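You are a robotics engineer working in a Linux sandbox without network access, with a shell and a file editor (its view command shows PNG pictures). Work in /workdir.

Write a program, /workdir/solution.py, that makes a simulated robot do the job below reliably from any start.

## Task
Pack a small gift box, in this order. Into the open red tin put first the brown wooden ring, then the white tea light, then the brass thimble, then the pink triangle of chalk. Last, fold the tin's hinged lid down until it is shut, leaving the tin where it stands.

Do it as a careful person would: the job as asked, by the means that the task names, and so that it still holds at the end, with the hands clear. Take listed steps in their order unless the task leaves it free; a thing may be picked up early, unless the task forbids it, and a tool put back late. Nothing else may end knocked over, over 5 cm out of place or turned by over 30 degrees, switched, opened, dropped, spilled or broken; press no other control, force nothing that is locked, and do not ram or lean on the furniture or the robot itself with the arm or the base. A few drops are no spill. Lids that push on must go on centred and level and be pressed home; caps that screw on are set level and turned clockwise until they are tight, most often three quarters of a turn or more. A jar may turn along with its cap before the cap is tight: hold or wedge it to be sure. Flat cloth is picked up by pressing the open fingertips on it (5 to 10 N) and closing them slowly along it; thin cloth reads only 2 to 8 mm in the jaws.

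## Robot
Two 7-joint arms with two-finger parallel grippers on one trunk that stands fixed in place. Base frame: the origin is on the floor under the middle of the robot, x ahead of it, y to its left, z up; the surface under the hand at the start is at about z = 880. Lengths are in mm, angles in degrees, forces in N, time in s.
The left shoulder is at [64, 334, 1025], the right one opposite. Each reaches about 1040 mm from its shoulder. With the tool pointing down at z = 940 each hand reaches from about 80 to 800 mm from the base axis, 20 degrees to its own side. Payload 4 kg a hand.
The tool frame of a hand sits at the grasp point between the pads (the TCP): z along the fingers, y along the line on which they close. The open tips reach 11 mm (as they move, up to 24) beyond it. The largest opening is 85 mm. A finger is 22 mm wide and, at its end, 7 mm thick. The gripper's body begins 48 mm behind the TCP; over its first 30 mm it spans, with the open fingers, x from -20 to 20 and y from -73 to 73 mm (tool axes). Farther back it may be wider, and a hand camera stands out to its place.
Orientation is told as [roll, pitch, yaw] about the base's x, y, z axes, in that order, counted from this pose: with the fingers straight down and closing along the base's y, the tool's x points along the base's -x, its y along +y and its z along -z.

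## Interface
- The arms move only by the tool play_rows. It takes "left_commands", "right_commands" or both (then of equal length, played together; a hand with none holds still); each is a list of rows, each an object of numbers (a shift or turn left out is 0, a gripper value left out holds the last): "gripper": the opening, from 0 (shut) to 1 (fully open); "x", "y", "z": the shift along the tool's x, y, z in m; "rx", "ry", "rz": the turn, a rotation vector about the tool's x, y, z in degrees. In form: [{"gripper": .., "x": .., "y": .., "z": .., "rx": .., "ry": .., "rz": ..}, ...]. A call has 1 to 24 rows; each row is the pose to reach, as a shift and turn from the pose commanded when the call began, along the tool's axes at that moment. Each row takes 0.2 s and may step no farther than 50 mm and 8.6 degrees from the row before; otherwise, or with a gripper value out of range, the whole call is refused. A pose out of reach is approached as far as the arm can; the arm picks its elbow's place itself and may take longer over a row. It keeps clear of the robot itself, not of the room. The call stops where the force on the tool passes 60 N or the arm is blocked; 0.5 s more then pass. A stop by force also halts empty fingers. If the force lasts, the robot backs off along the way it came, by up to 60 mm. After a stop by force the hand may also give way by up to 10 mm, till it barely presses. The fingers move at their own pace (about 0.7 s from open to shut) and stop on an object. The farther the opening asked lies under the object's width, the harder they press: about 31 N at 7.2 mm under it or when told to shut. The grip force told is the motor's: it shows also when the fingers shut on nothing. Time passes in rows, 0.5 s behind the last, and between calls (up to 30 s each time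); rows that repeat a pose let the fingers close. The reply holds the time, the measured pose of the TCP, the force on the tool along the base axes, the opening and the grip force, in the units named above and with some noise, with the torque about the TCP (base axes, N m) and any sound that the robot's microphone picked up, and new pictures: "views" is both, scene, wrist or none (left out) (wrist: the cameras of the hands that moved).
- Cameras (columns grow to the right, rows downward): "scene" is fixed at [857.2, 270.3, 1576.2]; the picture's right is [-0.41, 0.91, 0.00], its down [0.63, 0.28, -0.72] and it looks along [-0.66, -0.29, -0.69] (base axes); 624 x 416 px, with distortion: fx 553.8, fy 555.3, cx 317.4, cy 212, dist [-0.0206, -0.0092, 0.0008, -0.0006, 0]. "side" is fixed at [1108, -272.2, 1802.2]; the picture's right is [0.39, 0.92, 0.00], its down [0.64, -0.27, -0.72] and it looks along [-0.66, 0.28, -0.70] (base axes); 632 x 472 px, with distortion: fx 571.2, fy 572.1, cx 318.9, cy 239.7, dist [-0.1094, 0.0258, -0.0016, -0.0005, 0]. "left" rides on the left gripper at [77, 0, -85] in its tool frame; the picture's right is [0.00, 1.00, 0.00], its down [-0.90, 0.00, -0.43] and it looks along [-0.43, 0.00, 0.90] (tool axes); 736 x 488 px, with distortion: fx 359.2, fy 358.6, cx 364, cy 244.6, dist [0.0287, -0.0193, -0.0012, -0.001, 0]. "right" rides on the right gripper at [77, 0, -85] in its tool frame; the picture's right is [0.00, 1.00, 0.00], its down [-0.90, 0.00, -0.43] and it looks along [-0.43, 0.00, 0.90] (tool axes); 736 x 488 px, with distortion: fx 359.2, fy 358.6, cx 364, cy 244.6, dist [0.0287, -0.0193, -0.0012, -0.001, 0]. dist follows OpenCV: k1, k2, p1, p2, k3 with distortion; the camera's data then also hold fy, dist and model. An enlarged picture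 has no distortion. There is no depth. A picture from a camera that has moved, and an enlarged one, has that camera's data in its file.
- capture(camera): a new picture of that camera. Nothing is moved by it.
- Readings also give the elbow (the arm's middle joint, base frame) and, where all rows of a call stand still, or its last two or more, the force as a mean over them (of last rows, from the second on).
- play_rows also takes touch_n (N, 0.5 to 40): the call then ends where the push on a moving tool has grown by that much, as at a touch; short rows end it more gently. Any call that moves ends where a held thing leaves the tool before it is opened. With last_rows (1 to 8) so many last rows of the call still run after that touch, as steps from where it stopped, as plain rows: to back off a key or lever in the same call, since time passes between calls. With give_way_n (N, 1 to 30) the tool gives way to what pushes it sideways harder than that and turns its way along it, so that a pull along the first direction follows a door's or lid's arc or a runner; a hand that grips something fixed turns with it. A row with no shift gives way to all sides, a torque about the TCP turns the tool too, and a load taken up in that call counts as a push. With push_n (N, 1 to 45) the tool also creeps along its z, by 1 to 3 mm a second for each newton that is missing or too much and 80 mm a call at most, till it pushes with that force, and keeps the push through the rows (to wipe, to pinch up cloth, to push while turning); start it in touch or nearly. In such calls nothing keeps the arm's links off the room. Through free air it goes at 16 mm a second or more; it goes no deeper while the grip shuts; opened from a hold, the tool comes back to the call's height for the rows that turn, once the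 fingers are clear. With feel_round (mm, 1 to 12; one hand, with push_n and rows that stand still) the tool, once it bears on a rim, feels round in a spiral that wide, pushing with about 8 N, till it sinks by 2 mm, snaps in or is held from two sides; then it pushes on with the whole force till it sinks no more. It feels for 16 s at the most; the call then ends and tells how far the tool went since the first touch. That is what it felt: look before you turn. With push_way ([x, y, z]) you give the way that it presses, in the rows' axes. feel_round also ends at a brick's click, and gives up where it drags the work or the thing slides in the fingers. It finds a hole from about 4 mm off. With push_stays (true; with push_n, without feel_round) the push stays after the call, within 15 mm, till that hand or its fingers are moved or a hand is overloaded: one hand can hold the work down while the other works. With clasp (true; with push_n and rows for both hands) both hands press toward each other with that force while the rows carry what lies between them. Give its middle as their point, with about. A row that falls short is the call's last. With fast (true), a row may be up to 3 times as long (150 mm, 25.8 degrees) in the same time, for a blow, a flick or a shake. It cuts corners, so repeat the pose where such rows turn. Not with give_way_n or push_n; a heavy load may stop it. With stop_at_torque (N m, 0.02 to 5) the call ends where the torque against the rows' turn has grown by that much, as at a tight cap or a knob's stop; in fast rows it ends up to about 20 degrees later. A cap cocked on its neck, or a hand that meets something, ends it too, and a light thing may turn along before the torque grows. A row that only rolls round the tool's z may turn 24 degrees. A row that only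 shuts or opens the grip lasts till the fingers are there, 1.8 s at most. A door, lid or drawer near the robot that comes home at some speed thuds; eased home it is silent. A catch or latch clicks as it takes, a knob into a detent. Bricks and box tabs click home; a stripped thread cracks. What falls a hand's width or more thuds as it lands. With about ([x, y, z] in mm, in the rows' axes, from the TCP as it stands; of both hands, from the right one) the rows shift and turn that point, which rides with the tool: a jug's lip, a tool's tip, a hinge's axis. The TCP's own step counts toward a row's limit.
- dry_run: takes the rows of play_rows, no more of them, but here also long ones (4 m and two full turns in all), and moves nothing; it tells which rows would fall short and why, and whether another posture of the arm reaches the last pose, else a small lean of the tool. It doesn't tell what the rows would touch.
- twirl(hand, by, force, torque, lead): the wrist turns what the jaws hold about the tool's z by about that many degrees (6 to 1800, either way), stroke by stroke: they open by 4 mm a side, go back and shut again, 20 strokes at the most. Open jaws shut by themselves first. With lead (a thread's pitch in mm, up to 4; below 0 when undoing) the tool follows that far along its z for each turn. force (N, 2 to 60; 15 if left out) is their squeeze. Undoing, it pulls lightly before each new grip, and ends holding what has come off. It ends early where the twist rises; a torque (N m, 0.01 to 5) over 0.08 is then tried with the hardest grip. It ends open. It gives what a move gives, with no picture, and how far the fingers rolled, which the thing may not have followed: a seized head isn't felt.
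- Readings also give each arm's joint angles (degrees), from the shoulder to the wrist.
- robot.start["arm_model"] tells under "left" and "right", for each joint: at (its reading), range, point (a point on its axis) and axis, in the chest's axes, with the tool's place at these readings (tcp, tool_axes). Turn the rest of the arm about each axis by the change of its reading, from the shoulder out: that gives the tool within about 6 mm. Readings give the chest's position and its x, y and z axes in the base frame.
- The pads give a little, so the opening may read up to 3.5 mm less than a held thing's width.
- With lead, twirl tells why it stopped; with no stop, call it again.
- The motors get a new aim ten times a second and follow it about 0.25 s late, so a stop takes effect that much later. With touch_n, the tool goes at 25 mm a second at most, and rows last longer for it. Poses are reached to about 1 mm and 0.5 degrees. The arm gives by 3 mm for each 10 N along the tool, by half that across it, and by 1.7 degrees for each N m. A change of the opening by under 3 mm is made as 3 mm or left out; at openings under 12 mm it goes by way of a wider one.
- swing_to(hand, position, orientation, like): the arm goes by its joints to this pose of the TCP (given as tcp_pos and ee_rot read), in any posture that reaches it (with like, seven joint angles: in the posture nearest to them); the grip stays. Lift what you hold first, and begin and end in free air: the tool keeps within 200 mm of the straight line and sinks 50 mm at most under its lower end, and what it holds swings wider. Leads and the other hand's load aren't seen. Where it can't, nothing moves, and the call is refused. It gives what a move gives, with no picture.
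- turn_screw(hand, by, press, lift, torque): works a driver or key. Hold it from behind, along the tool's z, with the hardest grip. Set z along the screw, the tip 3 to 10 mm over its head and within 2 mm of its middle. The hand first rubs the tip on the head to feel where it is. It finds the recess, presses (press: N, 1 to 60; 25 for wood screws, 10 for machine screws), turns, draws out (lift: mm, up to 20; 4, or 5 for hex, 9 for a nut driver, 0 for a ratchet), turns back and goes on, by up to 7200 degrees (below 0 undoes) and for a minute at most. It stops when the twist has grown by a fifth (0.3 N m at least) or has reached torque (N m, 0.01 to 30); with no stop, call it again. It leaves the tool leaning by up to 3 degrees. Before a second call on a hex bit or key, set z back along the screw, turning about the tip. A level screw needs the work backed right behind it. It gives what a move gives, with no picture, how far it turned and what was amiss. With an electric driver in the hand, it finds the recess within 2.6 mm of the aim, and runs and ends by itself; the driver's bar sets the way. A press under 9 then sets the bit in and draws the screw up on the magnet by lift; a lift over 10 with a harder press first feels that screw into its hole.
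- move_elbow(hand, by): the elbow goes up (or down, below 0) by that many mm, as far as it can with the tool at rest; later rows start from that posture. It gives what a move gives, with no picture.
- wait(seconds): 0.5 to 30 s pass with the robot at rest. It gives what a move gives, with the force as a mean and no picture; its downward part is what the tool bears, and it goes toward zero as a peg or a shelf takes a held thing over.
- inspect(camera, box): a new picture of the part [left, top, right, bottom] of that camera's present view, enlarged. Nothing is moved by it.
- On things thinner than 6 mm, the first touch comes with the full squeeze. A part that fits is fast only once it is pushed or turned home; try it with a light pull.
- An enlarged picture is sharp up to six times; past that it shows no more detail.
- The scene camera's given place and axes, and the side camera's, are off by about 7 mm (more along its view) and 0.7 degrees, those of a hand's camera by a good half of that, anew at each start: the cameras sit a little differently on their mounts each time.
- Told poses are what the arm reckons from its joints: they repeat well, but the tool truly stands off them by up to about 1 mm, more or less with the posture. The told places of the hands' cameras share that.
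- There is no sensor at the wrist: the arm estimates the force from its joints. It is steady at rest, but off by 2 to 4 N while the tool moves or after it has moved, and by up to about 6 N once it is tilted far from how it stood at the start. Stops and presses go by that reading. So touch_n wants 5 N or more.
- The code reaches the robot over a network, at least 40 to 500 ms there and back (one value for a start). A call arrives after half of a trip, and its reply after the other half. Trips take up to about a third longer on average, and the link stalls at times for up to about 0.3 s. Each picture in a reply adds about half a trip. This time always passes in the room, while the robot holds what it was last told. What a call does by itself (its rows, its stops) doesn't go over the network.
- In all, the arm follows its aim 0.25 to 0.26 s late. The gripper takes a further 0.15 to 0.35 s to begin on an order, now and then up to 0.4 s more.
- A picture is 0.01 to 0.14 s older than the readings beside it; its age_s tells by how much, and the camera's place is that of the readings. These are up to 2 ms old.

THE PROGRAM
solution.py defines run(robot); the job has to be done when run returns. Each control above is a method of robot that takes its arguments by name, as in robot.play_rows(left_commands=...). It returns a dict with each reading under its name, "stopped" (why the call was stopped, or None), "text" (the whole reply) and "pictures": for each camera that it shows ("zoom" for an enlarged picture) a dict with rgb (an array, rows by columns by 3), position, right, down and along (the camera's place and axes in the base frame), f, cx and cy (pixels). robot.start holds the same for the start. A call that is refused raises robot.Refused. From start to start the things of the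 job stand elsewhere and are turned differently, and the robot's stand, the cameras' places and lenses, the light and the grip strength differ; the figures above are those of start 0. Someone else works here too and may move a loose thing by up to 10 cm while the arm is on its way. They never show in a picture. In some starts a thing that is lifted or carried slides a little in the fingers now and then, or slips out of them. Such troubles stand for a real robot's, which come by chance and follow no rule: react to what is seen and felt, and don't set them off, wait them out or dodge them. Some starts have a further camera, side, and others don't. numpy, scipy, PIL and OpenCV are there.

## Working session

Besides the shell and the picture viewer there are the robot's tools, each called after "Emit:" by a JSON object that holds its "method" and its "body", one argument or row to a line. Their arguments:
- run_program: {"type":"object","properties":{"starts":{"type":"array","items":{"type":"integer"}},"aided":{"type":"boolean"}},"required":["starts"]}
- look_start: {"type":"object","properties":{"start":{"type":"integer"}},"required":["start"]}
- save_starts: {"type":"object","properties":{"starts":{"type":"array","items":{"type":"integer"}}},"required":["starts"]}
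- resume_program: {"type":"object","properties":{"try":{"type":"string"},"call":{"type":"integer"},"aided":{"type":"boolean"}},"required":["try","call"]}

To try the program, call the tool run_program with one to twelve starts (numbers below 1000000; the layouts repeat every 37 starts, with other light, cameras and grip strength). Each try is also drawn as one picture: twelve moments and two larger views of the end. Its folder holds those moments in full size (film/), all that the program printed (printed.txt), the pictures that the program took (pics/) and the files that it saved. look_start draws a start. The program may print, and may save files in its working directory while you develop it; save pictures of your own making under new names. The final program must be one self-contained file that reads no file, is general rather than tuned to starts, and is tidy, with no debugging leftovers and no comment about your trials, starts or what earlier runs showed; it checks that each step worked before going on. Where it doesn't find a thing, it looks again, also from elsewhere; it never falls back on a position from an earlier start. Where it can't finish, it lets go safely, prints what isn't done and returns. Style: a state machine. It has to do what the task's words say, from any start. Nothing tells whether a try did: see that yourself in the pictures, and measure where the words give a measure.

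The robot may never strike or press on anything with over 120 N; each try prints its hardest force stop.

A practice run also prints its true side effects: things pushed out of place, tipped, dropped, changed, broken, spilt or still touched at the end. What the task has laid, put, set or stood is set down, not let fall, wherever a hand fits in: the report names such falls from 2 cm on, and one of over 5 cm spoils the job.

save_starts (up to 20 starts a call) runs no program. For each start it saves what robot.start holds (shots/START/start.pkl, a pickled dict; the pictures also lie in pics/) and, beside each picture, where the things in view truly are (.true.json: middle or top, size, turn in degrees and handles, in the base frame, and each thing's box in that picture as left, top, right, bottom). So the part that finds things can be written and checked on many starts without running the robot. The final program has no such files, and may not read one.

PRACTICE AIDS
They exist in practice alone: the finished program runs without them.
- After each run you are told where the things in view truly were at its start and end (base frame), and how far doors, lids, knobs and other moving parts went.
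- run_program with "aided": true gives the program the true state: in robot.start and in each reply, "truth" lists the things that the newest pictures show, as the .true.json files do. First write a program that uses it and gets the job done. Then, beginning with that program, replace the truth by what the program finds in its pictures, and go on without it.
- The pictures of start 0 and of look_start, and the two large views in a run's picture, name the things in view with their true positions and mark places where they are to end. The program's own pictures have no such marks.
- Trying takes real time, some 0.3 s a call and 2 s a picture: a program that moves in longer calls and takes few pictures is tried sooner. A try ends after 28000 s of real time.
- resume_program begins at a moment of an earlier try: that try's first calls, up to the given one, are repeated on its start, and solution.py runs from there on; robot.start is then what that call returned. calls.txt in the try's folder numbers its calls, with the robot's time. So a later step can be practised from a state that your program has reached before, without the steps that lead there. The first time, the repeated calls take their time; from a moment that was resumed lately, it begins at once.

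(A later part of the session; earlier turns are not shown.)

```bash
cd /workdir/dev; sed -n 420,860p main.py
```

```text
        costs = (np.abs(poses[:, 5] - now[5]) / 12 + np.hypot(poses[:, 3], poses[:, 4]) / 4
                 + np.hypot(under + 10, aside) / 2 + 10 * choice)
        framed = (under > -27) & (under < 5) & (np.abs(aside) < 22)
        poses, balls = poses[framed], hand_balls(gap)
        best = cheapest(poses, costs[framed],
                        lambda p: reachable(side, p, 12) & (self.lift_needed(p, balls) == 0))
        return None if best is None else poses[best]

    def grasp(self, side, now, spot):
        """The best way for this arm to take the thing, or None."""
        kind, others = spot.kind, self.without(spot.kind)
        if kind.round:
            yaws, leans = np.arange(-350, 351, 10), np.unique([0, 7, 14, 20, 26, 32])
        else:
            yaws, leans = wrap(spot.yaw + 90, 60) + np.arange(-360, 361, 60), (0, 6, 12, 18)
        poses = grid((0, -4, 4, -7, 7), (0,), (0,), leans, (0,), yaws)
        off_middle = poses[:, :1].copy()                  # along the pads, for a thing that lies against a wall
        costs = (np.abs(poses[:, 3] - kind.lean) + np.abs(wrap(poses[:, 5] - self.tin.yaw)) / 40
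                 + np.abs(poses[:, 5] - now[5]) / 30 + 2 * off_middle[:, 0] ** 2)
        tips = spot.xy + off_middle * heading(poses[:, 5])
        if not kind.round:               # one pad meets a corner, the other the side across from it
            closing = poses[:, 5] + 90
            corner = np.where(np.abs(wrap(closing - spot.yaw, 120)) < 30, closing, closing + 180)
            tips += kind.foot / 4 * heading(corner)
            costs += 2 * np.abs(poses[:, 3]) + 10 * (corner != closing)     # this way round, it fits the tin best
        poses[:, :2] = tips - tip_reach(kind.width) * axes_of(poses)[:, :2, 2]
        poses[:, 2] = spot.base + kind.grip_height - carried(poses, tip_corners(kind.width))[..., 2].min(1)
        sight = np.c_[np.linspace(EYE, (0, 0, tip_reach(kind.width)), 30), np.full(30, 2)]
        sink = 3 if spot.base == TABLE else -14           # on the rim, the fingertips may come down on it
        best = None
        for extra, margin, penalty in ((16, 10, 0), (16, 6, 12), (10, 3, 30), (8, 1, 80)):
            if best and best.cost <= penalty:
                break
            balls = np.vstack([hand_balls(kind.width + extra), finger_balls(kind.width), sight])
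            index = cheapest(poses, costs, lambda p: (
                reachable(side, p, 10) & reachable(side, raised(p, 70))
                & (others.clearance(raised(p, -sink), balls) > margin)))
            if index is not None and (best is None or costs[index] + penalty < best.cost):
                best = Grasp(spot, poses[index], kind.width + extra, costs[index] + penalty)
        return best

    def fits(self, poses, tests):
        """Which of the poses pass all the tests, each a set of balls and its least clearance."""
        good = np.ones(len(poses), bool)
        for balls, margin in tests:
            if good.any():
                good[good] = self.clearance(poses[good], balls) > margin
        return good

    def placement(self, side, kind, load, grasp_lean):
        """The pose that sets the load down in the tin, and the height of what it then lies on.

        The rim leaves the knuckles little room, so the hand tips toward the wall that it serves.
        The floor comes first; failing that, the thing is laid on one that is already there.
        """
        others = self.without(kind)
        turns = grid((0,), (0,), (0,), np.arange(-18, 7, 6), np.arange(-16, 17, 4), (-10, 0, 10))
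        tilt = np.hypot(turns[:, 3], turns[:, 4])
        turn_costs = 0.4 * tilt + 0.2 * np.abs(turns[:, 5])
        turns += (0, 0, 0, grasp_lean, 0, self.tin.yaw)
        keep = (tilt < 19) & (turns[:, 3] > -7)
        turns, turn_costs = turns[keep], turn_costs[keep]
        lowest = carried(turns, np.vstack([load, tip_corners(kind.width)]))[..., 2].min(1)
        turns[:, :3] = -at_height(carried(turns, load).mean(1)[:, :2], lowest)
        shut, opened = hand_balls(kind.width, load), finger_balls(kind.width + RELEASE)
        sites = self.tin.place(grid(np.arange(-31, 32, 1.5), np.arange(-44, 45, 1.5)))
        supports = [s for s in others.spots.values() if s.in_tin and s.kind.head > 15]
        for margin, support in [(3.5, None), (2.5, None)] + [(2.5, s) for s in supports] + [(1.0, None)]:
            scene, level, wish = others, FLOOR, self.tin.place(kind.berth)
            if support is not None:
                scene, level, wish = others.without(support.kind), support.top, support.xy
            room = np.min([distance for distance, top in scene.prisms(sites) if top > level], axis=0)
            free = room > margin + kind.foot * (1 if kind.round else 0.5)
            xy = sites[free if support is None else free & (support.distance(sites) < -10)]
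            poses = (np.c_[at_height(xy, level), np.zeros((len(xy), 3))][:, None] + turns).reshape(-1, 6)
            costs = (np.linalg.norm(xy - wish, axis=1)[:, None] + turn_costs).ravel()
            tests = ((shut[::9], margin), (shut, margin), (opened, margin - 2))
            best = cheapest(poses, costs, lambda p: reachable(side, p) & scene.fits(p, tests))
            if best is not None:
                return poses[best], level
        raise Trouble('there is no room for it in the tin')

    def nudge(self, side, spot):
        """The first and last pose in which the shut fingers slide a thing to the tin's end, or None."""
        u, v = self.tin.local(spot.xy)
        end = TIN_V - WALL - spot.kind.foot - 2
        if end - v < 4:
            return None
        tips = self.tin.place([(u, v - spot.kind.foot - 12), (u, end - spot.kind.foot - 7)])
        balls, others = hand_balls(0), self.without(spot.kind)
        for lean, roll in itertools.product((0, 8, 16), (0, -6, -12, -18)):
            poses = np.c_[tips, np.zeros(2), [(lean, roll, self.tin.yaw), (lean, 0, self.tin.yaw)]]
            poses[:, :2] -= tip_reach(0) * axes_of(poses)[:, :2, 2]
            poses[:, 2] = FLOOR + 3 - carried(poses, tip_corners(0))[..., 2].min(1)
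            if np.all(reachable(side, poses)) and others.clearance(poses, balls).min() > 3.5:
                return poses
        return None

    def fold_angles(self):
        return np.linspace(self.tin.lid + 12, 6, 60)

    def fold(self, side):
        """The path on which the shut fingertips push the lid over from behind, or None."""
        angles = self.fold_angles()
        along = np.interp(angles, (0, 100), (83, 88))     # far out, or the tin would slide instead
        arc = np.array([replace(self.tin, lid=a).on_lid(r, LID_THICK) for a, r in zip(angles, along)])
        contact = at_height(self.tin.place(arc * (1, 0)), arc[:, 1])
        for roll, lean in itertools.product((0, -10 * SIDES[side]), (0, 6, 12, 18)):
            path = np.tile([0.0, 0.0, 0.0, lean, roll, self.tin.yaw], (len(arc), 1))
            path[:, :3] = contact - axes_of(path[0]) @ (11, 0, tip_reach(0))
            if np.all(reachable(side, path, 10)) and reachable(side, raised(path[0], 45)):
                return path
        return None


# ---------------------------------------------------------------------------- seeing

SURE = 0.5                               # the least score at which a thing counts as seen
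LIKELY = 0.35                            # the same, from close by and where it is known to lie
GOOD_OVERLAP = 0.72                      # the least overlap at which the tin counts as seen


def tint(rgb):
    """Log red/green, log blue/green and log green: the first two hardly change in shade."""
    red, green, blue = np.moveaxis(np.log(rgb + 4.0), -1, 0)
    return np.stack([red - green, blue - green, green], -1)


def convex(points):
    return points[cv2.convexHull(points.astype(np.float32), returnPoints=False)[:, 0]]


def filled(shape, corners):
    """The convex hull of the points (column, row), drawn into a mask of this shape."""
    mask = np.zeros(shape, np.uint8)
    cv2.fillConvexPoly(mask, np.rint(convex(corners) * 16).astype(np.int32), 1, shift=4)
    return mask


def outside_by(points, corners):
    """How far the points lie outside the convex hull of the corners (below 0: inside)."""
    hull = convex(corners)
    edges = np.roll(hull, -1, 0) - hull
    normals = edges[:, ::-1] * (1, -1) / (np.linalg.norm(edges, axis=1, keepdims=True) + 1e-12)
    return (points @ normals.T - (hull * normals).sum(1)).max(1)


class View:
    """A picture with its camera.  The mount is the camera's shift and turn from its told place."""

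    def __init__(self, picture, mount=(0,) * 6, cover=(), table=None):
        self.rgb = cv2.GaussianBlur(picture['rgb'].astype(np.float32), (0, 0), 0.7)
        self.f, self.dist = picture['f'], np.array(picture['dist'], float)
        self.lens = np.array([[self.f, 0, picture['cx']], [0, picture['fy'], picture['cy']], [0, 0, 1]])
        self.told = np.array(picture['position']), np.array([picture[k] for k in ('right', 'down', 'along')]).T
        self.remount(np.array(mount, float))
        self.table = table               # the table's tint in this camera
        self.hidden = np.zeros(self.rgb.shape[:2], np.uint8)
        for *centre, radius in cover:
            depth = (centre - self.eye) @ self.axes[:, 2]
            if depth > 25:
                at = np.rint(self.pixels(np.array(centre))).astype(int).tolist()
                cv2.circle(self.hidden, at, int(self.f * (radius + 2.5) / depth), 1, -1)

    def remount(self, mount):
        place, axes = self.told
        self.eye = place + axes @ mount[:3]
        self.axes = axes @ Rotation.from_rotvec(mount[3:], degrees=True).as_matrix()

    def ideal(self, points):
        """Where points would show without distortion, at a focal length of 1."""
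        local = (points - self.eye) @ self.axes
        return local[..., :2] / np.maximum(local[..., 2:], 5)

    def pixels(self, points):
        x, y = np.moveaxis(self.ideal(points), -1, 0)
        k1, k2, p1, p2 = self.dist[:4]
        r2 = np.minimum(x * x + y * y, 1.5)
        scale = 1 + k1 * r2 + k2 * r2 * r2 + 2 * (p1 * np.clip(y, -1, 1) + p2 * np.clip(x, -1, 1))
        return np.stack([x * scale + p2 * r2, y * scale + p1 * r2, np.ones_like(x)], -1) @ self.lens[:2].T

    def onto(self, points, level):
        """Where the lines of sight through the points meet a level plane."""
        rays = points - self.eye
        return self.eye[:2] + rays[..., :2] * (level - self.eye[2]) / rays[..., 2:]

    def plan(self, image, centre, level, count, step):
        """A square of the image as seen from above on a level plane, and the places of its cells."""
        ticks = step * np.arange(-count, count + 1)
        xy = centre + np.stack(np.meshgrid(ticks, ticks), -1)
        return cv2.remap(image, self.pixels(at_height(xy, level)).astype(np.float32), None, cv2.INTER_LINEAR), xy

    def frames(self, points):
        """Whether all the points lie within the picture."""
        at = self.pixels(points)
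        return bool(np.all((at > 5) & (at < np.subtract(self.hidden.shape[::-1], 5))))

    def shows(self, spot, tin):
        """Whether a thing at this spot would be in plain view."""
        column, row = self.pixels(spot.crown).astype(int)
        return self.frames(spot.crown) and not self.hidden[row, column] and not tin.hides(spot.crown, self.eye)

    def red_blobs(self):
        """For each red patch: its filled mask and its outline (as in ideal), finer than a pixel."""
        red, green, blue = np.moveaxis(self.rgb, -1, 0)
        mask = (red - np.maximum(green, blue) > 0.38 * red + 3) & (green - blue < 0.2 * (red - blue) + 3)
        unseen = cv2.dilate(np.pad(self.hidden[1:-1, 1:-1], 1, constant_values=1), np.ones((7, 7)))
        blobs = []
        for contour in cv2.findContours(mask.astype(np.uint8), cv2.RETR_EXTERNAL, cv2.CHAIN_APPROX_NONE)[0]:
            x, y = contour[::2, 0].T
            x, y = x[unseen[y, x] == 0], y[unseen[y, x] == 0]
            if cv2.contourArea(contour) < 500 or len(x) < 20:
                continue
            blob = cv2.drawContours(np.zeros_like(self.hidden), [contour], -1, 1, -1)
            dy, dx = np.gradient(cv2.GaussianBlur(blob.astype(np.float32), (0, 0), 2.0))
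            outward = -np.c_[dx[y, x], dy[y, x]] / (np.hypot(dx[y, x], dy[y, x])[:, None] + 1e-9)
            steps = np.arange(-2.0, 4.1, 0.5)
            across = (np.c_[x, y][:, None] + outward[:, None] * steps[:, None]).astype(np.float32)
            change = np.linalg.norm(np.diff(cv2.remap(self.rgb, across, None, cv2.INTER_LINEAR), axis=1), axis=2)
            weights = np.maximum(change - change.max(1, keepdims=True) / 2, 0) + 1e-9
            edge = np.c_[x, y] + outward * (weights @ (steps[1:] - 0.25) / weights.sum(1))[:, None]
            blobs.append((blob, cv2.undistortPoints(edge[:, None], self.lens, self.dist)[:, 0]))
        return blobs

    def silhouette(self, tin):
        return np.maximum(*(filled(self.hidden.shape, self.pixels(hull)) for hull in tin.hulls()))

    def red_at(self, tin):
        """Mask and outline of the red patches that lie where the tin is expected."""
        expected = self.silhouette(tin)
        return self.joined([(blob, edge) for blob, edge in self.red_blobs() if (blob & expected).sum() > 0.3 * blob.sum()])

    def joined(self, blobs):
        return (sum((blob for blob, _ in blobs), np.zeros_like(self.hidden)),
                np.vstack([np.zeros((0, 2))] + [edge for _, edge in blobs]))

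    def misfit(self, outline, tin):
        """By how many pixels each point of the outline misses the silhouette of the tin."""
        return self.f * np.minimum(*(outside_by(outline, self.ideal(hull)) for hull in tin.hulls()))

    def fit_tin(self, guess, red=None):
        """The tin that best explains the red patches, and their overlap with it (0 for a poor fit)."""
        mask, outline = red or self.red_at(guess)
        if len(outline) < 40:
            return guess, 0.0
        outline = outline[::1 + len(outline) // 300]
        x = start = np.array([guess.x, guess.y, guess.yaw, guess.lid])
        leeway = np.array([150, 150, 60, 30])
        for scale in (10, 3, 0.7):
            x = least_squares(lambda x: np.r_[self.misfit(outline, Tin(*x)), 0.3 * (x - start)], x,
                              bounds=(start - leeway, start + leeway), loss='cauchy', f_scale=scale, max_nfev=25).x
        tin = Tin(*x)
        if np.mean(np.abs(self.misfit(outline, tin)) < 2) < 0.4:
            return guess, 0.0
        shape, visible = self.silhouette(tin), self.hidden == 0
        return tin, (mask & shape)[visible].sum() / (mask | shape)[visible].sum()

    def find_tin(self):
        """The open tin, wherever it stands in the picture, or None."""
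        blobs = self.red_blobs()
        places = [self.onto(self.eye + self.axes @ np.r_[edge.mean(0), 1], RIM) for _, edge in blobs]
        fits = []
        for xy in places:
            red = self.joined([blob for blob, other in zip(blobs, places) if np.linalg.norm(other - xy) < 170])
            fits += [self.fit_tin(Tin(*xy, yaw, 92), red) for yaw in (0, 90, -90, 180)]
        tin, overlap = max(fits, key=lambda fit: fit[1], default=(None, 0))
        return replace(tin, yaw=wrap(tin.yaw)) if overlap > GOOD_OVERLAP and self.frames(tin.hulls()[0]) else None

    def likeness(self, spot, tin, level, count, step):
        """How well each cell of a square round the spot has the thing's colour, and the places of the cells."""
        rgb, xy = self.plan(self.rgb, spot.xy, level, count, step)
        image = spot.colour.likeness(tint(rgb) - self.table)
        if spot.in_tin:
            image[tin.outside(xy) > -WALL] = 0
        return image, xy

    def guesses(self, kind, tin):
        """Spots, on the table, in the tin and on its rim, where a patch of the thing's colour stands out."""
        spots = []
        for base, count, step in ((TABLE, 160, 2.5), (FLOOR, 60, 1.5), (RIM, 60, 2.0)):
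            blank = Spot(kind, tin.xy, base=base)
            image, xy = self.likeness(blank, tin, base + kind.height * 0.8, count, step)
            size = (kind.width if blank.colour.all_over else min(kind.width, 1.8 * kind.head)) / step
            response = cv2.GaussianBlur(image, (0, 0), size / 4) - cv2.GaussianBlur(image, (0, 0), size / 1.5)
            peaks = (response > 0.15) & (response == cv2.dilate(response, np.ones((11, 11))))
            found = (replace(blank, xy=at) for at in xy[peaks][np.argsort(-response[peaks])])
            spots += itertools.islice((spot for spot in found if tin.bears(spot) and self.shows(spot, tin)), 3)
        return spots

    def template(self, spot, half, step):
        """Weights that add up to 1 on the thing's top, and to -1 on a band round the whole thing."""
        size, slack = (2 * half + 1,) * 2, spot.kind.slack
        whole = filled(size, (self.onto(spot.hull(), spot.top) - spot.xy) / step + half)
        depth, gap = (step * cv2.distanceTransform(mask, cv2.DIST_L2, 3) for mask in (whole, 1 - whole))
        face = filled(size, (spot.outline(spot.kind.head - 1) - spot.xy) / step + half)
        if spot.colour.all_over:
            face = depth > slack
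        band = (gap > slack) & (gap < slack + 6)
        return (face / face.sum() - band / band.sum()).astype(np.float32)

    def match(self, spot, tin):
        """The thing's true spot near this one, and a score that is 1 for a perfect match."""
        score = 0.0
        for step, search, turns in ((1.5, 9, np.arange(0, 120, 10)), (0.5, 6, np.arange(-6, 7, 1.5))):
            half = int((min(np.abs(self.onto(spot.hull(), spot.top) - spot.xy).max(), 60) + 10) / step)
            image, xy = self.likeness(spot, tin, spot.top, half + search, step)
            results = []
            for turn in (0,) if spot.kind.round else turns:
                turned = replace(spot, yaw=spot.yaw + turn)
                response = cv2.matchTemplate(image, self.template(turned, half, step), cv2.TM_CCORR)
                weights = np.maximum(response - response.max() + 0.03, 0)[..., None]
                middle = (xy[half:-half, half:-half] * weights).sum((0, 1)) / weights.sum()
                results.append((response.max(), replace(turned, xy=middle)))
            score, spot = max(results, key=lambda result: result[0])
        return spot, score

    def best_of(self, guesses, tin, least=SURE):
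        """The best match at any of the guesses, or None if none is good."""
        matches = (self.match(guess, tin) for guess in guesses)
        spot, score = max(matches, key=lambda match: match[1], default=(None, 0))
        return spot if score > least else None


def table_tint(views, tin):
    """The tint of the bright ground round the tin."""
    colours = np.vstack([view.plan(view.rgb, tin.xy, TABLE, 50, 4.0)[0].reshape(-1, 3) for view in views])
    return np.median(tint(colours[colours[:, 1] >= min(80, colours[:, 1].max())]), axis=0)


def calibrate(views, tin):
    """The mount of a hand camera and the tin's place, from views of the tin from several sides."""
    outlines = [view.red_at(tin)[1] for view in views]

    def misfits(x):
        for view in views:
            view.remount(x[4:10])
        return np.concatenate([view.misfit(outline, Tin(*x[:4])) - x[10] for view, outline in zip(views, outlines)])

    doubt = np.array([6, 6, 6, 0.6, 0.6, 0.6, 0.5])       # of the mount and of the blur at edges
    x = np.r_[tin.x, tin.y, tin.yaw, tin.lid, np.zeros(7)]
    for scale in (4, 0.6):
        x = least_squares(lambda x: np.r_[misfits(x), x[4:] / doubt], x, loss='cauchy', f_scale=scale, max_nfev=30).x
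    if sum(len(outline) > 60 for outline in outlines) < 3 or np.mean(np.abs(misfits(x)) < 2) < 0.6:
        raise Trouble('the views of the tin do not agree')
    return x[4:10], Tin(*x[:4])


# ---------------------------------------------------------------------------- moving

TOUCH = 6.0                              # N


class Arm:
    """One arm with its hand and camera, and its latest readings."""

    def __init__(self, robot, side):
        self.robot, self.side = robot, side
        self.mount = None                # of the camera, once it is calibrated
        self.table = None                # the table's tint in the camera
        self.load = NO_LOAD              # points of the held thing, in the tool frame
        self.clicked = False
        self.read(robot.start)

    def read(self, reply):
        axes = Rotation.from_euler('xyz', reply[self.side + '_ee_rot'], degrees=True)
        self.pose = np.r_[reply[self.side + '_tcp_pos'], axes.as_euler('yxz', degrees=True) * (-1, 1, 1)]
        turn = free_yaw(self.side, self.pose) - SIDES[self.side] * reply[self.side + '_joint angles'][6]
        self.pose[5] = turn + wrap(self.pose[5] - turn)
        self.gap = float(np.clip(reply[self.side + '_finger_gap'], 0, OPEN))
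        self.squeezing = reply[self.side + '_grip_force'] > 8
        self.clicked |= 'click' in reply.get('text', '')

    def balls(self):
        return hand_balls(self.gap, self.load, play=6)      # the load may slide in the fingers

    def send(self, rows, **options):
        """Plays the rows, and returns why they were stopped, or None."""
        reply = self.robot.play_rows(**{self.side + '_commands': rows}, **options)
        self.read(reply)
        return reply['stopped']

    def holding(self):
        """Whether the fingers press on something.  The force may dip for a moment."""
        if not self.squeezing:
            self.read(self.robot.wait(seconds=1.0))
        return self.squeezing

    def grip(self, gap):
        self.send([{'gripper': gap / OPEN}])

    def follow(self, path, step, **options):
        """Goes along the path by about step mm a row (one figure, or one for each of its steps)."""
        turns = np.linalg.norm(np.diff(path[:, 3:], axis=0), axis=1)
        effort = np.r_[0, np.cumsum(np.maximum(travel_of(path) / step, turns / 7) + 1e-9)]
        marks = np.linspace(0, effort[-1], int(effort[-1]) + 2)[1:]
        poses = np.stack([np.interp(marks, effort, column) for column in path.T], -1)
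        for first in range(0, len(poses), 22):
            batch = poses[first:first + 22]
            shifts = in_tool(self.pose, batch[:, :3]) / 1000
            turns = Rotation.from_matrix(axes_of(self.pose).T @ axes_of(batch)).as_rotvec(degrees=True)
            stopped = self.send([dict(zip(('x', 'y', 'z', 'rx', 'ry', 'rz'), row))
                                 for row in np.c_[shifts, turns].tolist()], **options)
            if len(self.load) and not self.holding():
                raise Trouble('the thing slipped out of the fingers')
            if stopped:
                return stopped
            if travel_of(np.array([self.pose, batch[-1]]))[0] > 8:
                raise Trouble(f'the {self.side} arm fell short')
        return None

    def move(self, path, step):
        stopped = self.follow(path, step)
        if stopped:
            raise Trouble(f'the {self.side} arm was stopped: {stopped}')

    def go(self, pose, step=15.0):
        self.move(interpolate([self.pose, pose]), step)

    def lower(self, pose, beyond):
        """Goes down to the pose, and so far beyond, until it touches.  Returns the height over the pose."""
        if np.linalg.norm(self.pose[:2] - pose[:2]) > 0.8 or np.abs(self.pose[3:] - pose[3:]).max() > 0.7:
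            self.go(raised(pose, self.pose[2] - pose[2]), 6)
        height = self.pose[2] - pose[2]
        for _ in range(12):
            before, far = height, height > 15
            path = interpolate([self.pose, raised(pose, 12 if far else -beyond)])
            touched = self.follow(path, 4.5 if far else 2.0, touch_n=TOUCH)
            height = self.pose[2] - pose[2]
            # The force reading is noisy: an early touch counts only if a second push gets no farther.
            if (height < 1.8 or before - height < 1.5) if touched else not far:
                break
        return height

    def view(self):
        balls = np.vstack([finger_balls(self.gap), np.c_[self.load, np.full(len(self.load), 7)]])
        cover = np.c_[carried(self.pose, balls[:, :3]), balls[:, 3]]
        picture = self.robot.capture(camera=self.side)['pictures'][self.side]
        return View(picture, np.zeros(6) if self.mount is None else self.mount, cover, self.table)


# ---------------------------------------------------------------------------- the job
```

```bash
cd /workdir/dev; sed -n 860,1300p main.py
```

```text
# ---------------------------------------------------------------------------- the job

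class State(Enum):
    PREPARE = auto()
    FIND_TIN = auto()
    CALIBRATE = auto()
    CHOOSE = auto()
    SEARCH = auto()
    LOCATE = auto()
    APPROACH = auto()
    GRASP = auto()
    CARRY = auto()
    SET_DOWN = auto()
    CHECK_PACKED = auto()
    MAKE_ROOM = auto()
    FOLD_LID = auto()
    PRESS_LID = auto()
    CHECK_LID = auto()
    CHANGE_ARM = auto()
    RECOVER = auto()
    PUT_BACK = auto()
    GIVE_UP = auto()
    RETREAT = auto()
    DONE = auto()


class Packer:
    """The state machine.  Each state is the method of its name, and returns the next state."""

    MOST_VISITS = 20                     # to one state, for one step of the job
    HOVER = 40.0                         # over a grasp
    PRESSES = (8.0, 18.0, 30.0, 40.0)    # N, on the lid, one after the other

    def __init__(self, robot):
        self.robot = robot
        self.arm, self.idle = Arm(robot, 'left'), Arm(robot, 'right')
        self.scene = Scene()
        self.order = list(ORDER)
        self.packed = []
        self.shut = False
        self.visits = Counter()
        self.mistaken = []               # spots at which a closer look did not show the thing
        self.taken = None                # the grasp that is planned, or was last made
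        self.target = None               # the pose that sets the held thing down in the tin
        self.level = FLOOR               # the height on which it is set down
        self.parted = None               # the spot at which a thing last left the fingers

    def run(self):
        state = State.PREPARE
        while state is not State.DONE:
            self.visits[state, len(self.packed)] += 1
            if self.visited(state) > self.MOST_VISITS:
                state = State.GIVE_UP
            try:
                state = getattr(self, state.name.lower())()
            except (Trouble, self.robot.Refused) as trouble:
                print(f'{state.name}: {trouble}')
                state = State.DONE if state in (State.GIVE_UP, State.RETREAT) else State.RECOVER
        left = [f'the {kind.name} is not in the tin' for kind in ORDER[len(self.packed):]]
        left += [] if self.shut else ['the lid is not shut']
        print('Not done: ' + '; '.join(left) if left else 'All four things are in the tin, and its lid is shut.')

    # ---- helpers

    @property
    def kind(self):
        """The thing whose turn it is."""
        return self.order[len(self.packed)]

    def visited(self, state):
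        """How often the state has been entered in this step of the job."""
        return self.visits[state, len(self.packed)]

    def travel(self, goal, least_z=0.0, arm=None):
        """Takes the hand to the goal, or as near over it as a route may go; slowly where it is tight."""
        arm = arm or self.arm
        balls = arm.balls()
        path = self.scene.route(arm.side, arm.pose, goal, balls, least_z)
        arm.move(path, np.clip(self.scene.clearance(path[1:], balls), 6, 40))

    def rise(self):
        """Goes straight up until the hand is clear of everything."""
        lift = self.scene.lift_needed(self.arm.pose, self.arm.balls())
        if lift > 1:
            self.arm.go(raised(self.arm.pose, lift), 10)

    def park(self, arm):
        self.travel(PARK * (1, SIDES[arm.side], 1, 1, 1, SIDES[arm.side]), TABLE + 200, arm)

    def unload(self, level):
        """Enters the thing that has left the fingers as lying under them: in the tin, on this level."""
        points = carried(self.arm.pose, self.arm.load)[:, :2]
        x, y = points[0] - points.mean(0)
        spot = Spot(self.kind, points.mean(0), np.degrees(np.arctan2(y, x)), level)
        self.scene.spots[self.kind] = self.parted = spot if self.scene.tin.bears(spot) else replace(spot, base=TABLE)
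        self.arm.load = NO_LOAD

    def view_from(self, eyes, target):
        """A view of the target from the first of the eyes that the arm can get to, or None."""
        pose = self.scene.vantage(self.arm.side, self.arm.pose, eyes, target, self.arm.gap)
        if pose is None:
            return None
        self.travel(pose, min(pose[2], TABLE + 120))
        return self.arm.view()

    def fixed_views(self):
        for camera in ('scene', 'side'):
            if camera in self.robot.start['pictures']:
                yield View(self.robot.capture(camera=camera)['pictures'][camera])

    def sighting(self, view, kind):
        """The thing as this view shows it, or None.  A known spot that is out of view is trusted,
        unless the thing shows right under the camera."""
        tin, known = self.scene.tin, self.scene.spots.get(kind)
        in_view = known is not None and view.shows(known, tin)
        if in_view and (spot := view.best_of([known], tin)):
            return spot
        lifted = kind is self.kind and self.visited(State.GRASP) > 0
        guesses = [guess for guess in view.guesses(kind, tin)
                   if (lifted or guess.base == TABLE)
                   and (known is None or in_view or np.linalg.norm(guess.xy - view.eye[:2]) < 150)
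                   and not any(wrong.kind is kind and wrong.apart(guess) < 25 for wrong in self.mistaken)]
        return view.best_of(guesses, tin)

    def note(self, view):
        """Enters the things still to pack that the view shows, and returns their spots."""
        seen = {kind: spot for kind in self.order[len(self.packed):] if (spot := self.sighting(view, kind))}
        self.scene.spots.update(seen)
        return seen

    def seen_tin(self, view):
        """The tin as this view shows it, also if it has been moved a little, or None."""
        tin, overlap = view.fit_tin(self.scene.tin)
        if overlap < GOOD_OVERLAP:
            tin = view.find_tin()
        return tin if tin and np.linalg.norm(tin.xy - self.scene.tin.xy) < 130 else None

    def tin_has_moved(self, view, tolerance):
        """Tells whether the view shows the tin at another place, and if so enters that."""
        tin = self.seen_tin(view)
        if tin is None or np.linalg.norm(tin.xy - self.scene.tin.xy) < tolerance:
            return False
        self.scene.move_tin(replace(tin, lid=self.scene.tin.lid))
        return True

    def look_into_tin(self, offset=(0, 0)):
        """A view from above, with the tin and what has been packed brought up to date."""
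        tin = self.scene.tin
        eyes = at_height(np.tile(tin.place(np.add(offset, (-6, 0))), (3, 1)), TABLE + np.array([230, 270, 310]))
        view = self.view_from(eyes, at_height(tin.xy, FLOOR))
        tin = view and self.seen_tin(view)
        if tin is None:
            raise Trouble('the tin is not seen well')
        self.scene.move_tin(tin)
        for kind in self.packed:
            known = self.scene.spots[kind]
            anywhere = [guess for guess in view.guesses(kind, tin) if guess.in_tin]
            self.scene.spots[kind] = view.best_of([known], tin) or view.best_of(anywhere, tin) or known
        return view

    def next_thing(self):
        self.packed.append(self.kind)
        self.parted = None
        return State.MAKE_ROOM if self.packed[-1] is RING else State.CHOOSE

    # ---- states

    def prepare(self):
        for arm in (self.idle, self.arm):
            if arm.gap < OPEN - 3:
                arm.grip(OPEN)
        self.park(self.idle)
        return State.FIND_TIN

    def find_tin(self):
        self.scene.tin = None
        for x, y, lean in ((330, 30, 5), (420, 30, 15), (330, -150, 10), (330, 220, 10)):
            self.travel(np.array([x, y * SIDES[self.arm.side], TABLE + 330, lean, 0, 0.0]), TABLE + 230)
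            self.scene.tin = self.arm.view().find_tin()
            if self.scene.tin:
                return State.CALIBRATE
        for view in self.fixed_views():
            self.scene.tin = self.scene.tin or view.find_tin()
        return State.CALIBRATE if self.scene.tin else State.GIVE_UP

    def calibrate(self):
        """Looks at the tin from several sides, which tells both its place and the camera's mount."""
        arm, tin = self.arm, self.scene.tin
        views = []
        for bearing, reach, height in ((180, 210, 380), (180, 100, 290), (270, 110, 290), (345, 100, 300)):
            bearings = SIDES[arm.side] * (bearing - np.array([0, 20, 40]))
            views.append(self.view_from(at_height(tin.xy + reach * heading(bearings), TABLE + height),
                                        at_height(tin.xy, RIM)))
        views = [view for view in views if view]
        arm.mount, tin = calibrate(views, tin)
        arm.table = table_tint(views, tin)
        self.scene.move_tin(tin)
        for view in views:
            view.table = arm.table
            self.note(view)
        return State.CHOOSE

    def change_arm(self):
        self.arm.grip(OPEN)
        self.park(self.arm)
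        self.arm, self.idle = self.idle, self.arm
        return State.CALIBRATE if self.arm.mount is None else State.CHOOSE

    def choose(self):
        if len(self.packed) == len(ORDER):
            return State.FOLD_LID
        spot = self.scene.spots.get(self.kind)
        if spot is None:
            return State.SEARCH
        return State.CHECK_PACKED if spot.in_tin else State.LOCATE

    def search(self):
        """Looks for the thing whose turn it is: with the fixed cameras, then from all round the tin."""
        kind, tin = self.kind, self.scene.tin
        for view in self.fixed_views():
            view.table = table_tint([view], tin)
            if spot := self.sighting(view, kind):
                self.scene.spots[kind] = spot
                return State.CHOOSE
        self.arm.grip(OPEN)
        for uv in ((0, 0), (-150, 0), (-100, 150), (60, 150), (130, 0), (60, -150), (-100, -150)):
            target = tin.place(uv)
            view = self.view_from(at_height(target - [(0, 0), (60, 0), (120, 0)], TABLE + 310),
                                  at_height(target, TABLE))
            if view and kind in self.note(view):
                return State.CHOOSE
        self.mistaken.clear()
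        if self.parted and self.parted.in_tin:
            print(f'The {kind.name} is not made out in the tin, but was let go there and lies nowhere else.')
            self.scene.spots[kind] = self.parted
            return self.next_thing()
        print(f'SEARCH: the {kind.name} was not found')
        return State.SEARCH if self.visited(State.SEARCH) < 6 else State.GIVE_UP

    def locate(self):
        """Looks at the thing from above until two views agree, as they do for what lies on the table."""
        kind, arm = self.kind, self.arm
        used, sightings = [], []
        for _ in range(4):
            spot = self.scene.spots[kind]
            if spot.in_tin:
                return State.CHECK_PACKED
            now = carried(arm.pose, EYE[None])[0]
            eyes = at_height(spot.xy + np.vstack([r * heading(np.arange(0, 360, 45)) for r in (55, 130)]), TABLE + 280)
            eyes = [eye for eye in eyes if all(np.linalg.norm(eye - other) > 70 for other in used)]
            eyes.sort(key=lambda eye: (self.scene.tin.hides(at_height(spot.xy, spot.base + 1), eye),
                                       np.linalg.norm(eye[:2] - spot.xy) > 100, np.linalg.norm(eye - now)))
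            view = self.view_from(eyes, spot.crown)
            if view is None:
                break
            used.append(view.eye)
            self.tin_has_moved(view, 12)
            if seen := self.note(view).get(kind):
                if any(seen.apart(earlier) < 6 for earlier in sightings):
                    return State.APPROACH
                sightings.append(seen)
        self.mistaken += sightings + [spot, self.scene.spots.pop(kind)]
        return State.SEARCH

    def approach(self):
        """Hovers over the thing and looks again, until it lies where the grasp expects it."""
        kind, spot = self.kind, self.scene.spots[self.kind]
        own = self.scene.grasp(self.arm.side, self.arm.pose, spot)
        if own is None or own.cost > 60:
            other = self.scene.grasp(self.idle.side, self.idle.pose, spot)
            if other and (own is None or other.cost + 60 < own.cost):
                return State.CHANGE_ARM
        if own is None:
            raise Trouble(f'no hand can get at the {kind.name}')
        if abs(self.arm.gap - own.opening) > 3:
            self.arm.grip(own.opening)
        self.travel(raised(own.pose, self.HOVER), TABLE + 65)
        view = self.arm.view()
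        self.note(view)
        seen = view.best_of([spot], self.scene.tin, LIKELY)
        if seen is None:
            return State.LOCATE
        self.scene.spots[kind] = seen
        self.taken = self.scene.grasp(self.arm.side, self.arm.pose, seen)
        if self.taken is None or self.taken.opening != own.opening:
            return State.APPROACH
        return State.GRASP if np.abs(self.taken.pose - own.pose).max() < 5 else State.APPROACH

    def grasp(self):
        """Feels for the table beside the thing, makes sure that it is still there, and lifts it."""
        arm, kind, grasp, spot = self.arm, self.kind, self.taken, self.taken.spot
        free = carried(grasp.pose, tip_corners(arm.gap))[:, 2].min() - spot.base
        error = arm.lower(raised(grasp.pose, -free), 4)
        if error > 4:
            raise Trouble(f'a finger came down on something by the {kind.name}')
        pose = raised(grasp.pose, error if error > -3 else 0)
        arm.go(pose, 4)
        seen = arm.view().best_of([spot], self.scene.tin, LIKELY)
        if seen is None or seen.apart(spot) > 5 + kind.slack:
            raise Trouble(f'the {kind.name} is no longer between the fingers')
        arm.grip(kind.width - SQUEEZE)
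        if not arm.holding() or abs(arm.gap - kind.width) > 6:
            arm.grip(grasp.opening)
            raise Trouble(f'the fingers did not get the {kind.name}')
        points = at_height(np.vstack([spot.outline(kind.foot), spot.outline(kind.foot / 2)[::3]]), spot.base)
        arm.load = in_tool(grasp.pose, points)
        del self.scene.spots[kind]
        arm.go(raised(pose, 30), 8)
        return State.CARRY

    def carry(self):
        """Brings the thing over its place in the tin, and checks the tin from there."""
        arm = self.arm
        self.target, self.level = self.scene.placement(arm.side, self.kind, arm.load, self.taken.pose[3])
        self.travel(raised(self.target, RIM + ROUTE_MARGIN - self.level))
        return State.CARRY if self.tin_has_moved(arm.view(), 5) else State.SET_DOWN

    def set_down(self):
        """Lowers the thing until it bears, and lets go of it."""
        arm, kind = self.arm, self.kind
        error = arm.lower(self.target, 5)
        if error > 19:                   # up to there, it has slid down in the fingers or rests on another thing
            raise Trouble(f'the {kind.name} met something {error:.0f} mm over its place')
        arm.grip(max(kind.width, arm.gap) + RELEASE)
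        self.unload(self.level)
        arm.go(raised(self.target, RIM + ROUTE_MARGIN + 5 - self.level), 8)
        return State.CHECK_PACKED

    def check_packed(self):
        """Looks into the tin: the thing has to lie in it."""
        kind = self.kind
        for offset in ((0, 0), (-10, 25), (-10, -25)):
            view = self.look_into_tin(offset)
            if seen := self.note(view).get(kind):
                return self.next_thing() if seen.in_tin else State.LOCATE
        del self.scene.spots[kind]
        raise Trouble(f'the {kind.name} is not seen in the tin')

    def make_room(self):
        """Slides the ring to the end of the tin, where the open hand cannot set it down."""
        arm = self.arm
        poses = self.scene.nudge(arm.side, self.scene.spots[RING])
        if poses is not None:
            arm.grip(0)
            self.travel(raised(poses[0], RIM + ROUTE_MARGIN - FLOOR))
            if arm.lower(poses[0], 0) < 3:
                arm.follow(interpolate([arm.pose, poses[1]]), 3, touch_n=TOUCH)
                arm.go(poses[1] - np.r_[4 * heading(self.scene.tin.yaw + 90), 0, 0, 0, 0], 4)
            arm.go(raised(arm.pose, RIM + ROUTE_MARGIN - FLOOR), 10)
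            self.look_into_tin()
        return State.CHOOSE

    def fold_lid(self):
        """Pushes the lid over from behind, until it is nearly shut."""
        arm, scene = self.arm, self.scene
        path = scene.fold(arm.side)
        if path is None:
            if scene.fold(self.idle.side) is None:
                raise Trouble('no hand can get behind the lid')
            return State.CHANGE_ARM
        arm.grip(0)
        self.travel(path[0])
        if arm.lower(path[0], 0) > 5:
            raise Trouble('the fingers met something behind the lid')
        arm.clicked = False
        arm.follow(path, 4, touch_n=TOUCH + 2)
        angle = scene.fold_angles()[np.argmin(np.linalg.norm(path[:, :3] - arm.pose[:3], axis=1))]
        scene.tin = replace(scene.tin, lid=min(angle, scene.tin.lid))
        if angle > 15:
            raise Trouble('the lid resists')
        return State.PRESS_LID

    def press_lid(self):
        """Presses the lid home, harder and harder, until its catch clicks."""
        arm, start = self.arm, self.arm.pose
        for force in self.PRESSES:
            arm.follow(interpolate([arm.pose, raised(start, -36)]), 1.5, touch_n=force)
            if arm.clicked:
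                break
        arm.go(raised(start, 30), 10)
        return State.CHECK_LID

    def check_lid(self):
        """Measures the lid's angle from in front of the tin."""
        tin = self.scene.tin
        self.arm.grip(OPEN)
        eyes = at_height(tin.place([(-190, 0), (-150, 0), (-110, 0)]), TABLE + 230)
        view = self.view_from(eyes, at_height(tin.xy, RIM))
        fits = [view.fit_tin(replace(tin, lid=lid)) for lid in (0, 20, 50, 90)] if view else []
        tin, overlap = max(fits, key=lambda fit: fit[1], default=(tin, 0))
        if overlap < GOOD_OVERLAP:
            raise Trouble('the tin is not seen well')
        self.scene.move_tin(tin)
        self.shut = tin.lid < (4 if self.arm.clicked else 1)
        return State.RETREAT if self.shut else State.FOLD_LID

    def recover(self):
        """Gets the hand clear, and takes up the job again from what is seen."""
        arm, scene = self.arm, self.scene
        if len(arm.load) and not arm.holding():
            self.unload(FLOOR)
        self.rise()
        if len(arm.load):
            return State.PUT_BACK
        if scene.tin is None or arm.mount is None:
            return State.FIND_TIN
        if len(self.packed) == len(ORDER):
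            return State.CHECK_LID
        if self.kind in FALLEN and self.visited(State.GRASP):
            spot = scene.spots.pop(self.kind, None) or self.parted or self.taken.spot
            self.order[len(self.packed)] = FALLEN[self.kind]
            scene.spots[self.kind] = replace(spot, kind=self.kind)
        return State.CHOOSE

    def put_back(self):
        """Sets the held thing down where it was taken from, to take it afresh."""
        grasp = self.taken
        self.travel(raised(grasp.pose, self.HOVER))
        self.arm.lower(grasp.pose, 4)
        self.arm.grip(grasp.opening)
        self.unload(grasp.spot.base)
        self.arm.go(raised(self.arm.pose, self.HOVER), 8)
        return State.CHOOSE

    def give_up(self):
        if len(self.arm.load):
            self.put_back()
        return State.RETREAT

    def retreat(self):
        self.rise()
        self.arm.grip(OPEN)
        self.park(self.arm)
        return State.DONE


def run(robot):
    Packer(robot).run()
```

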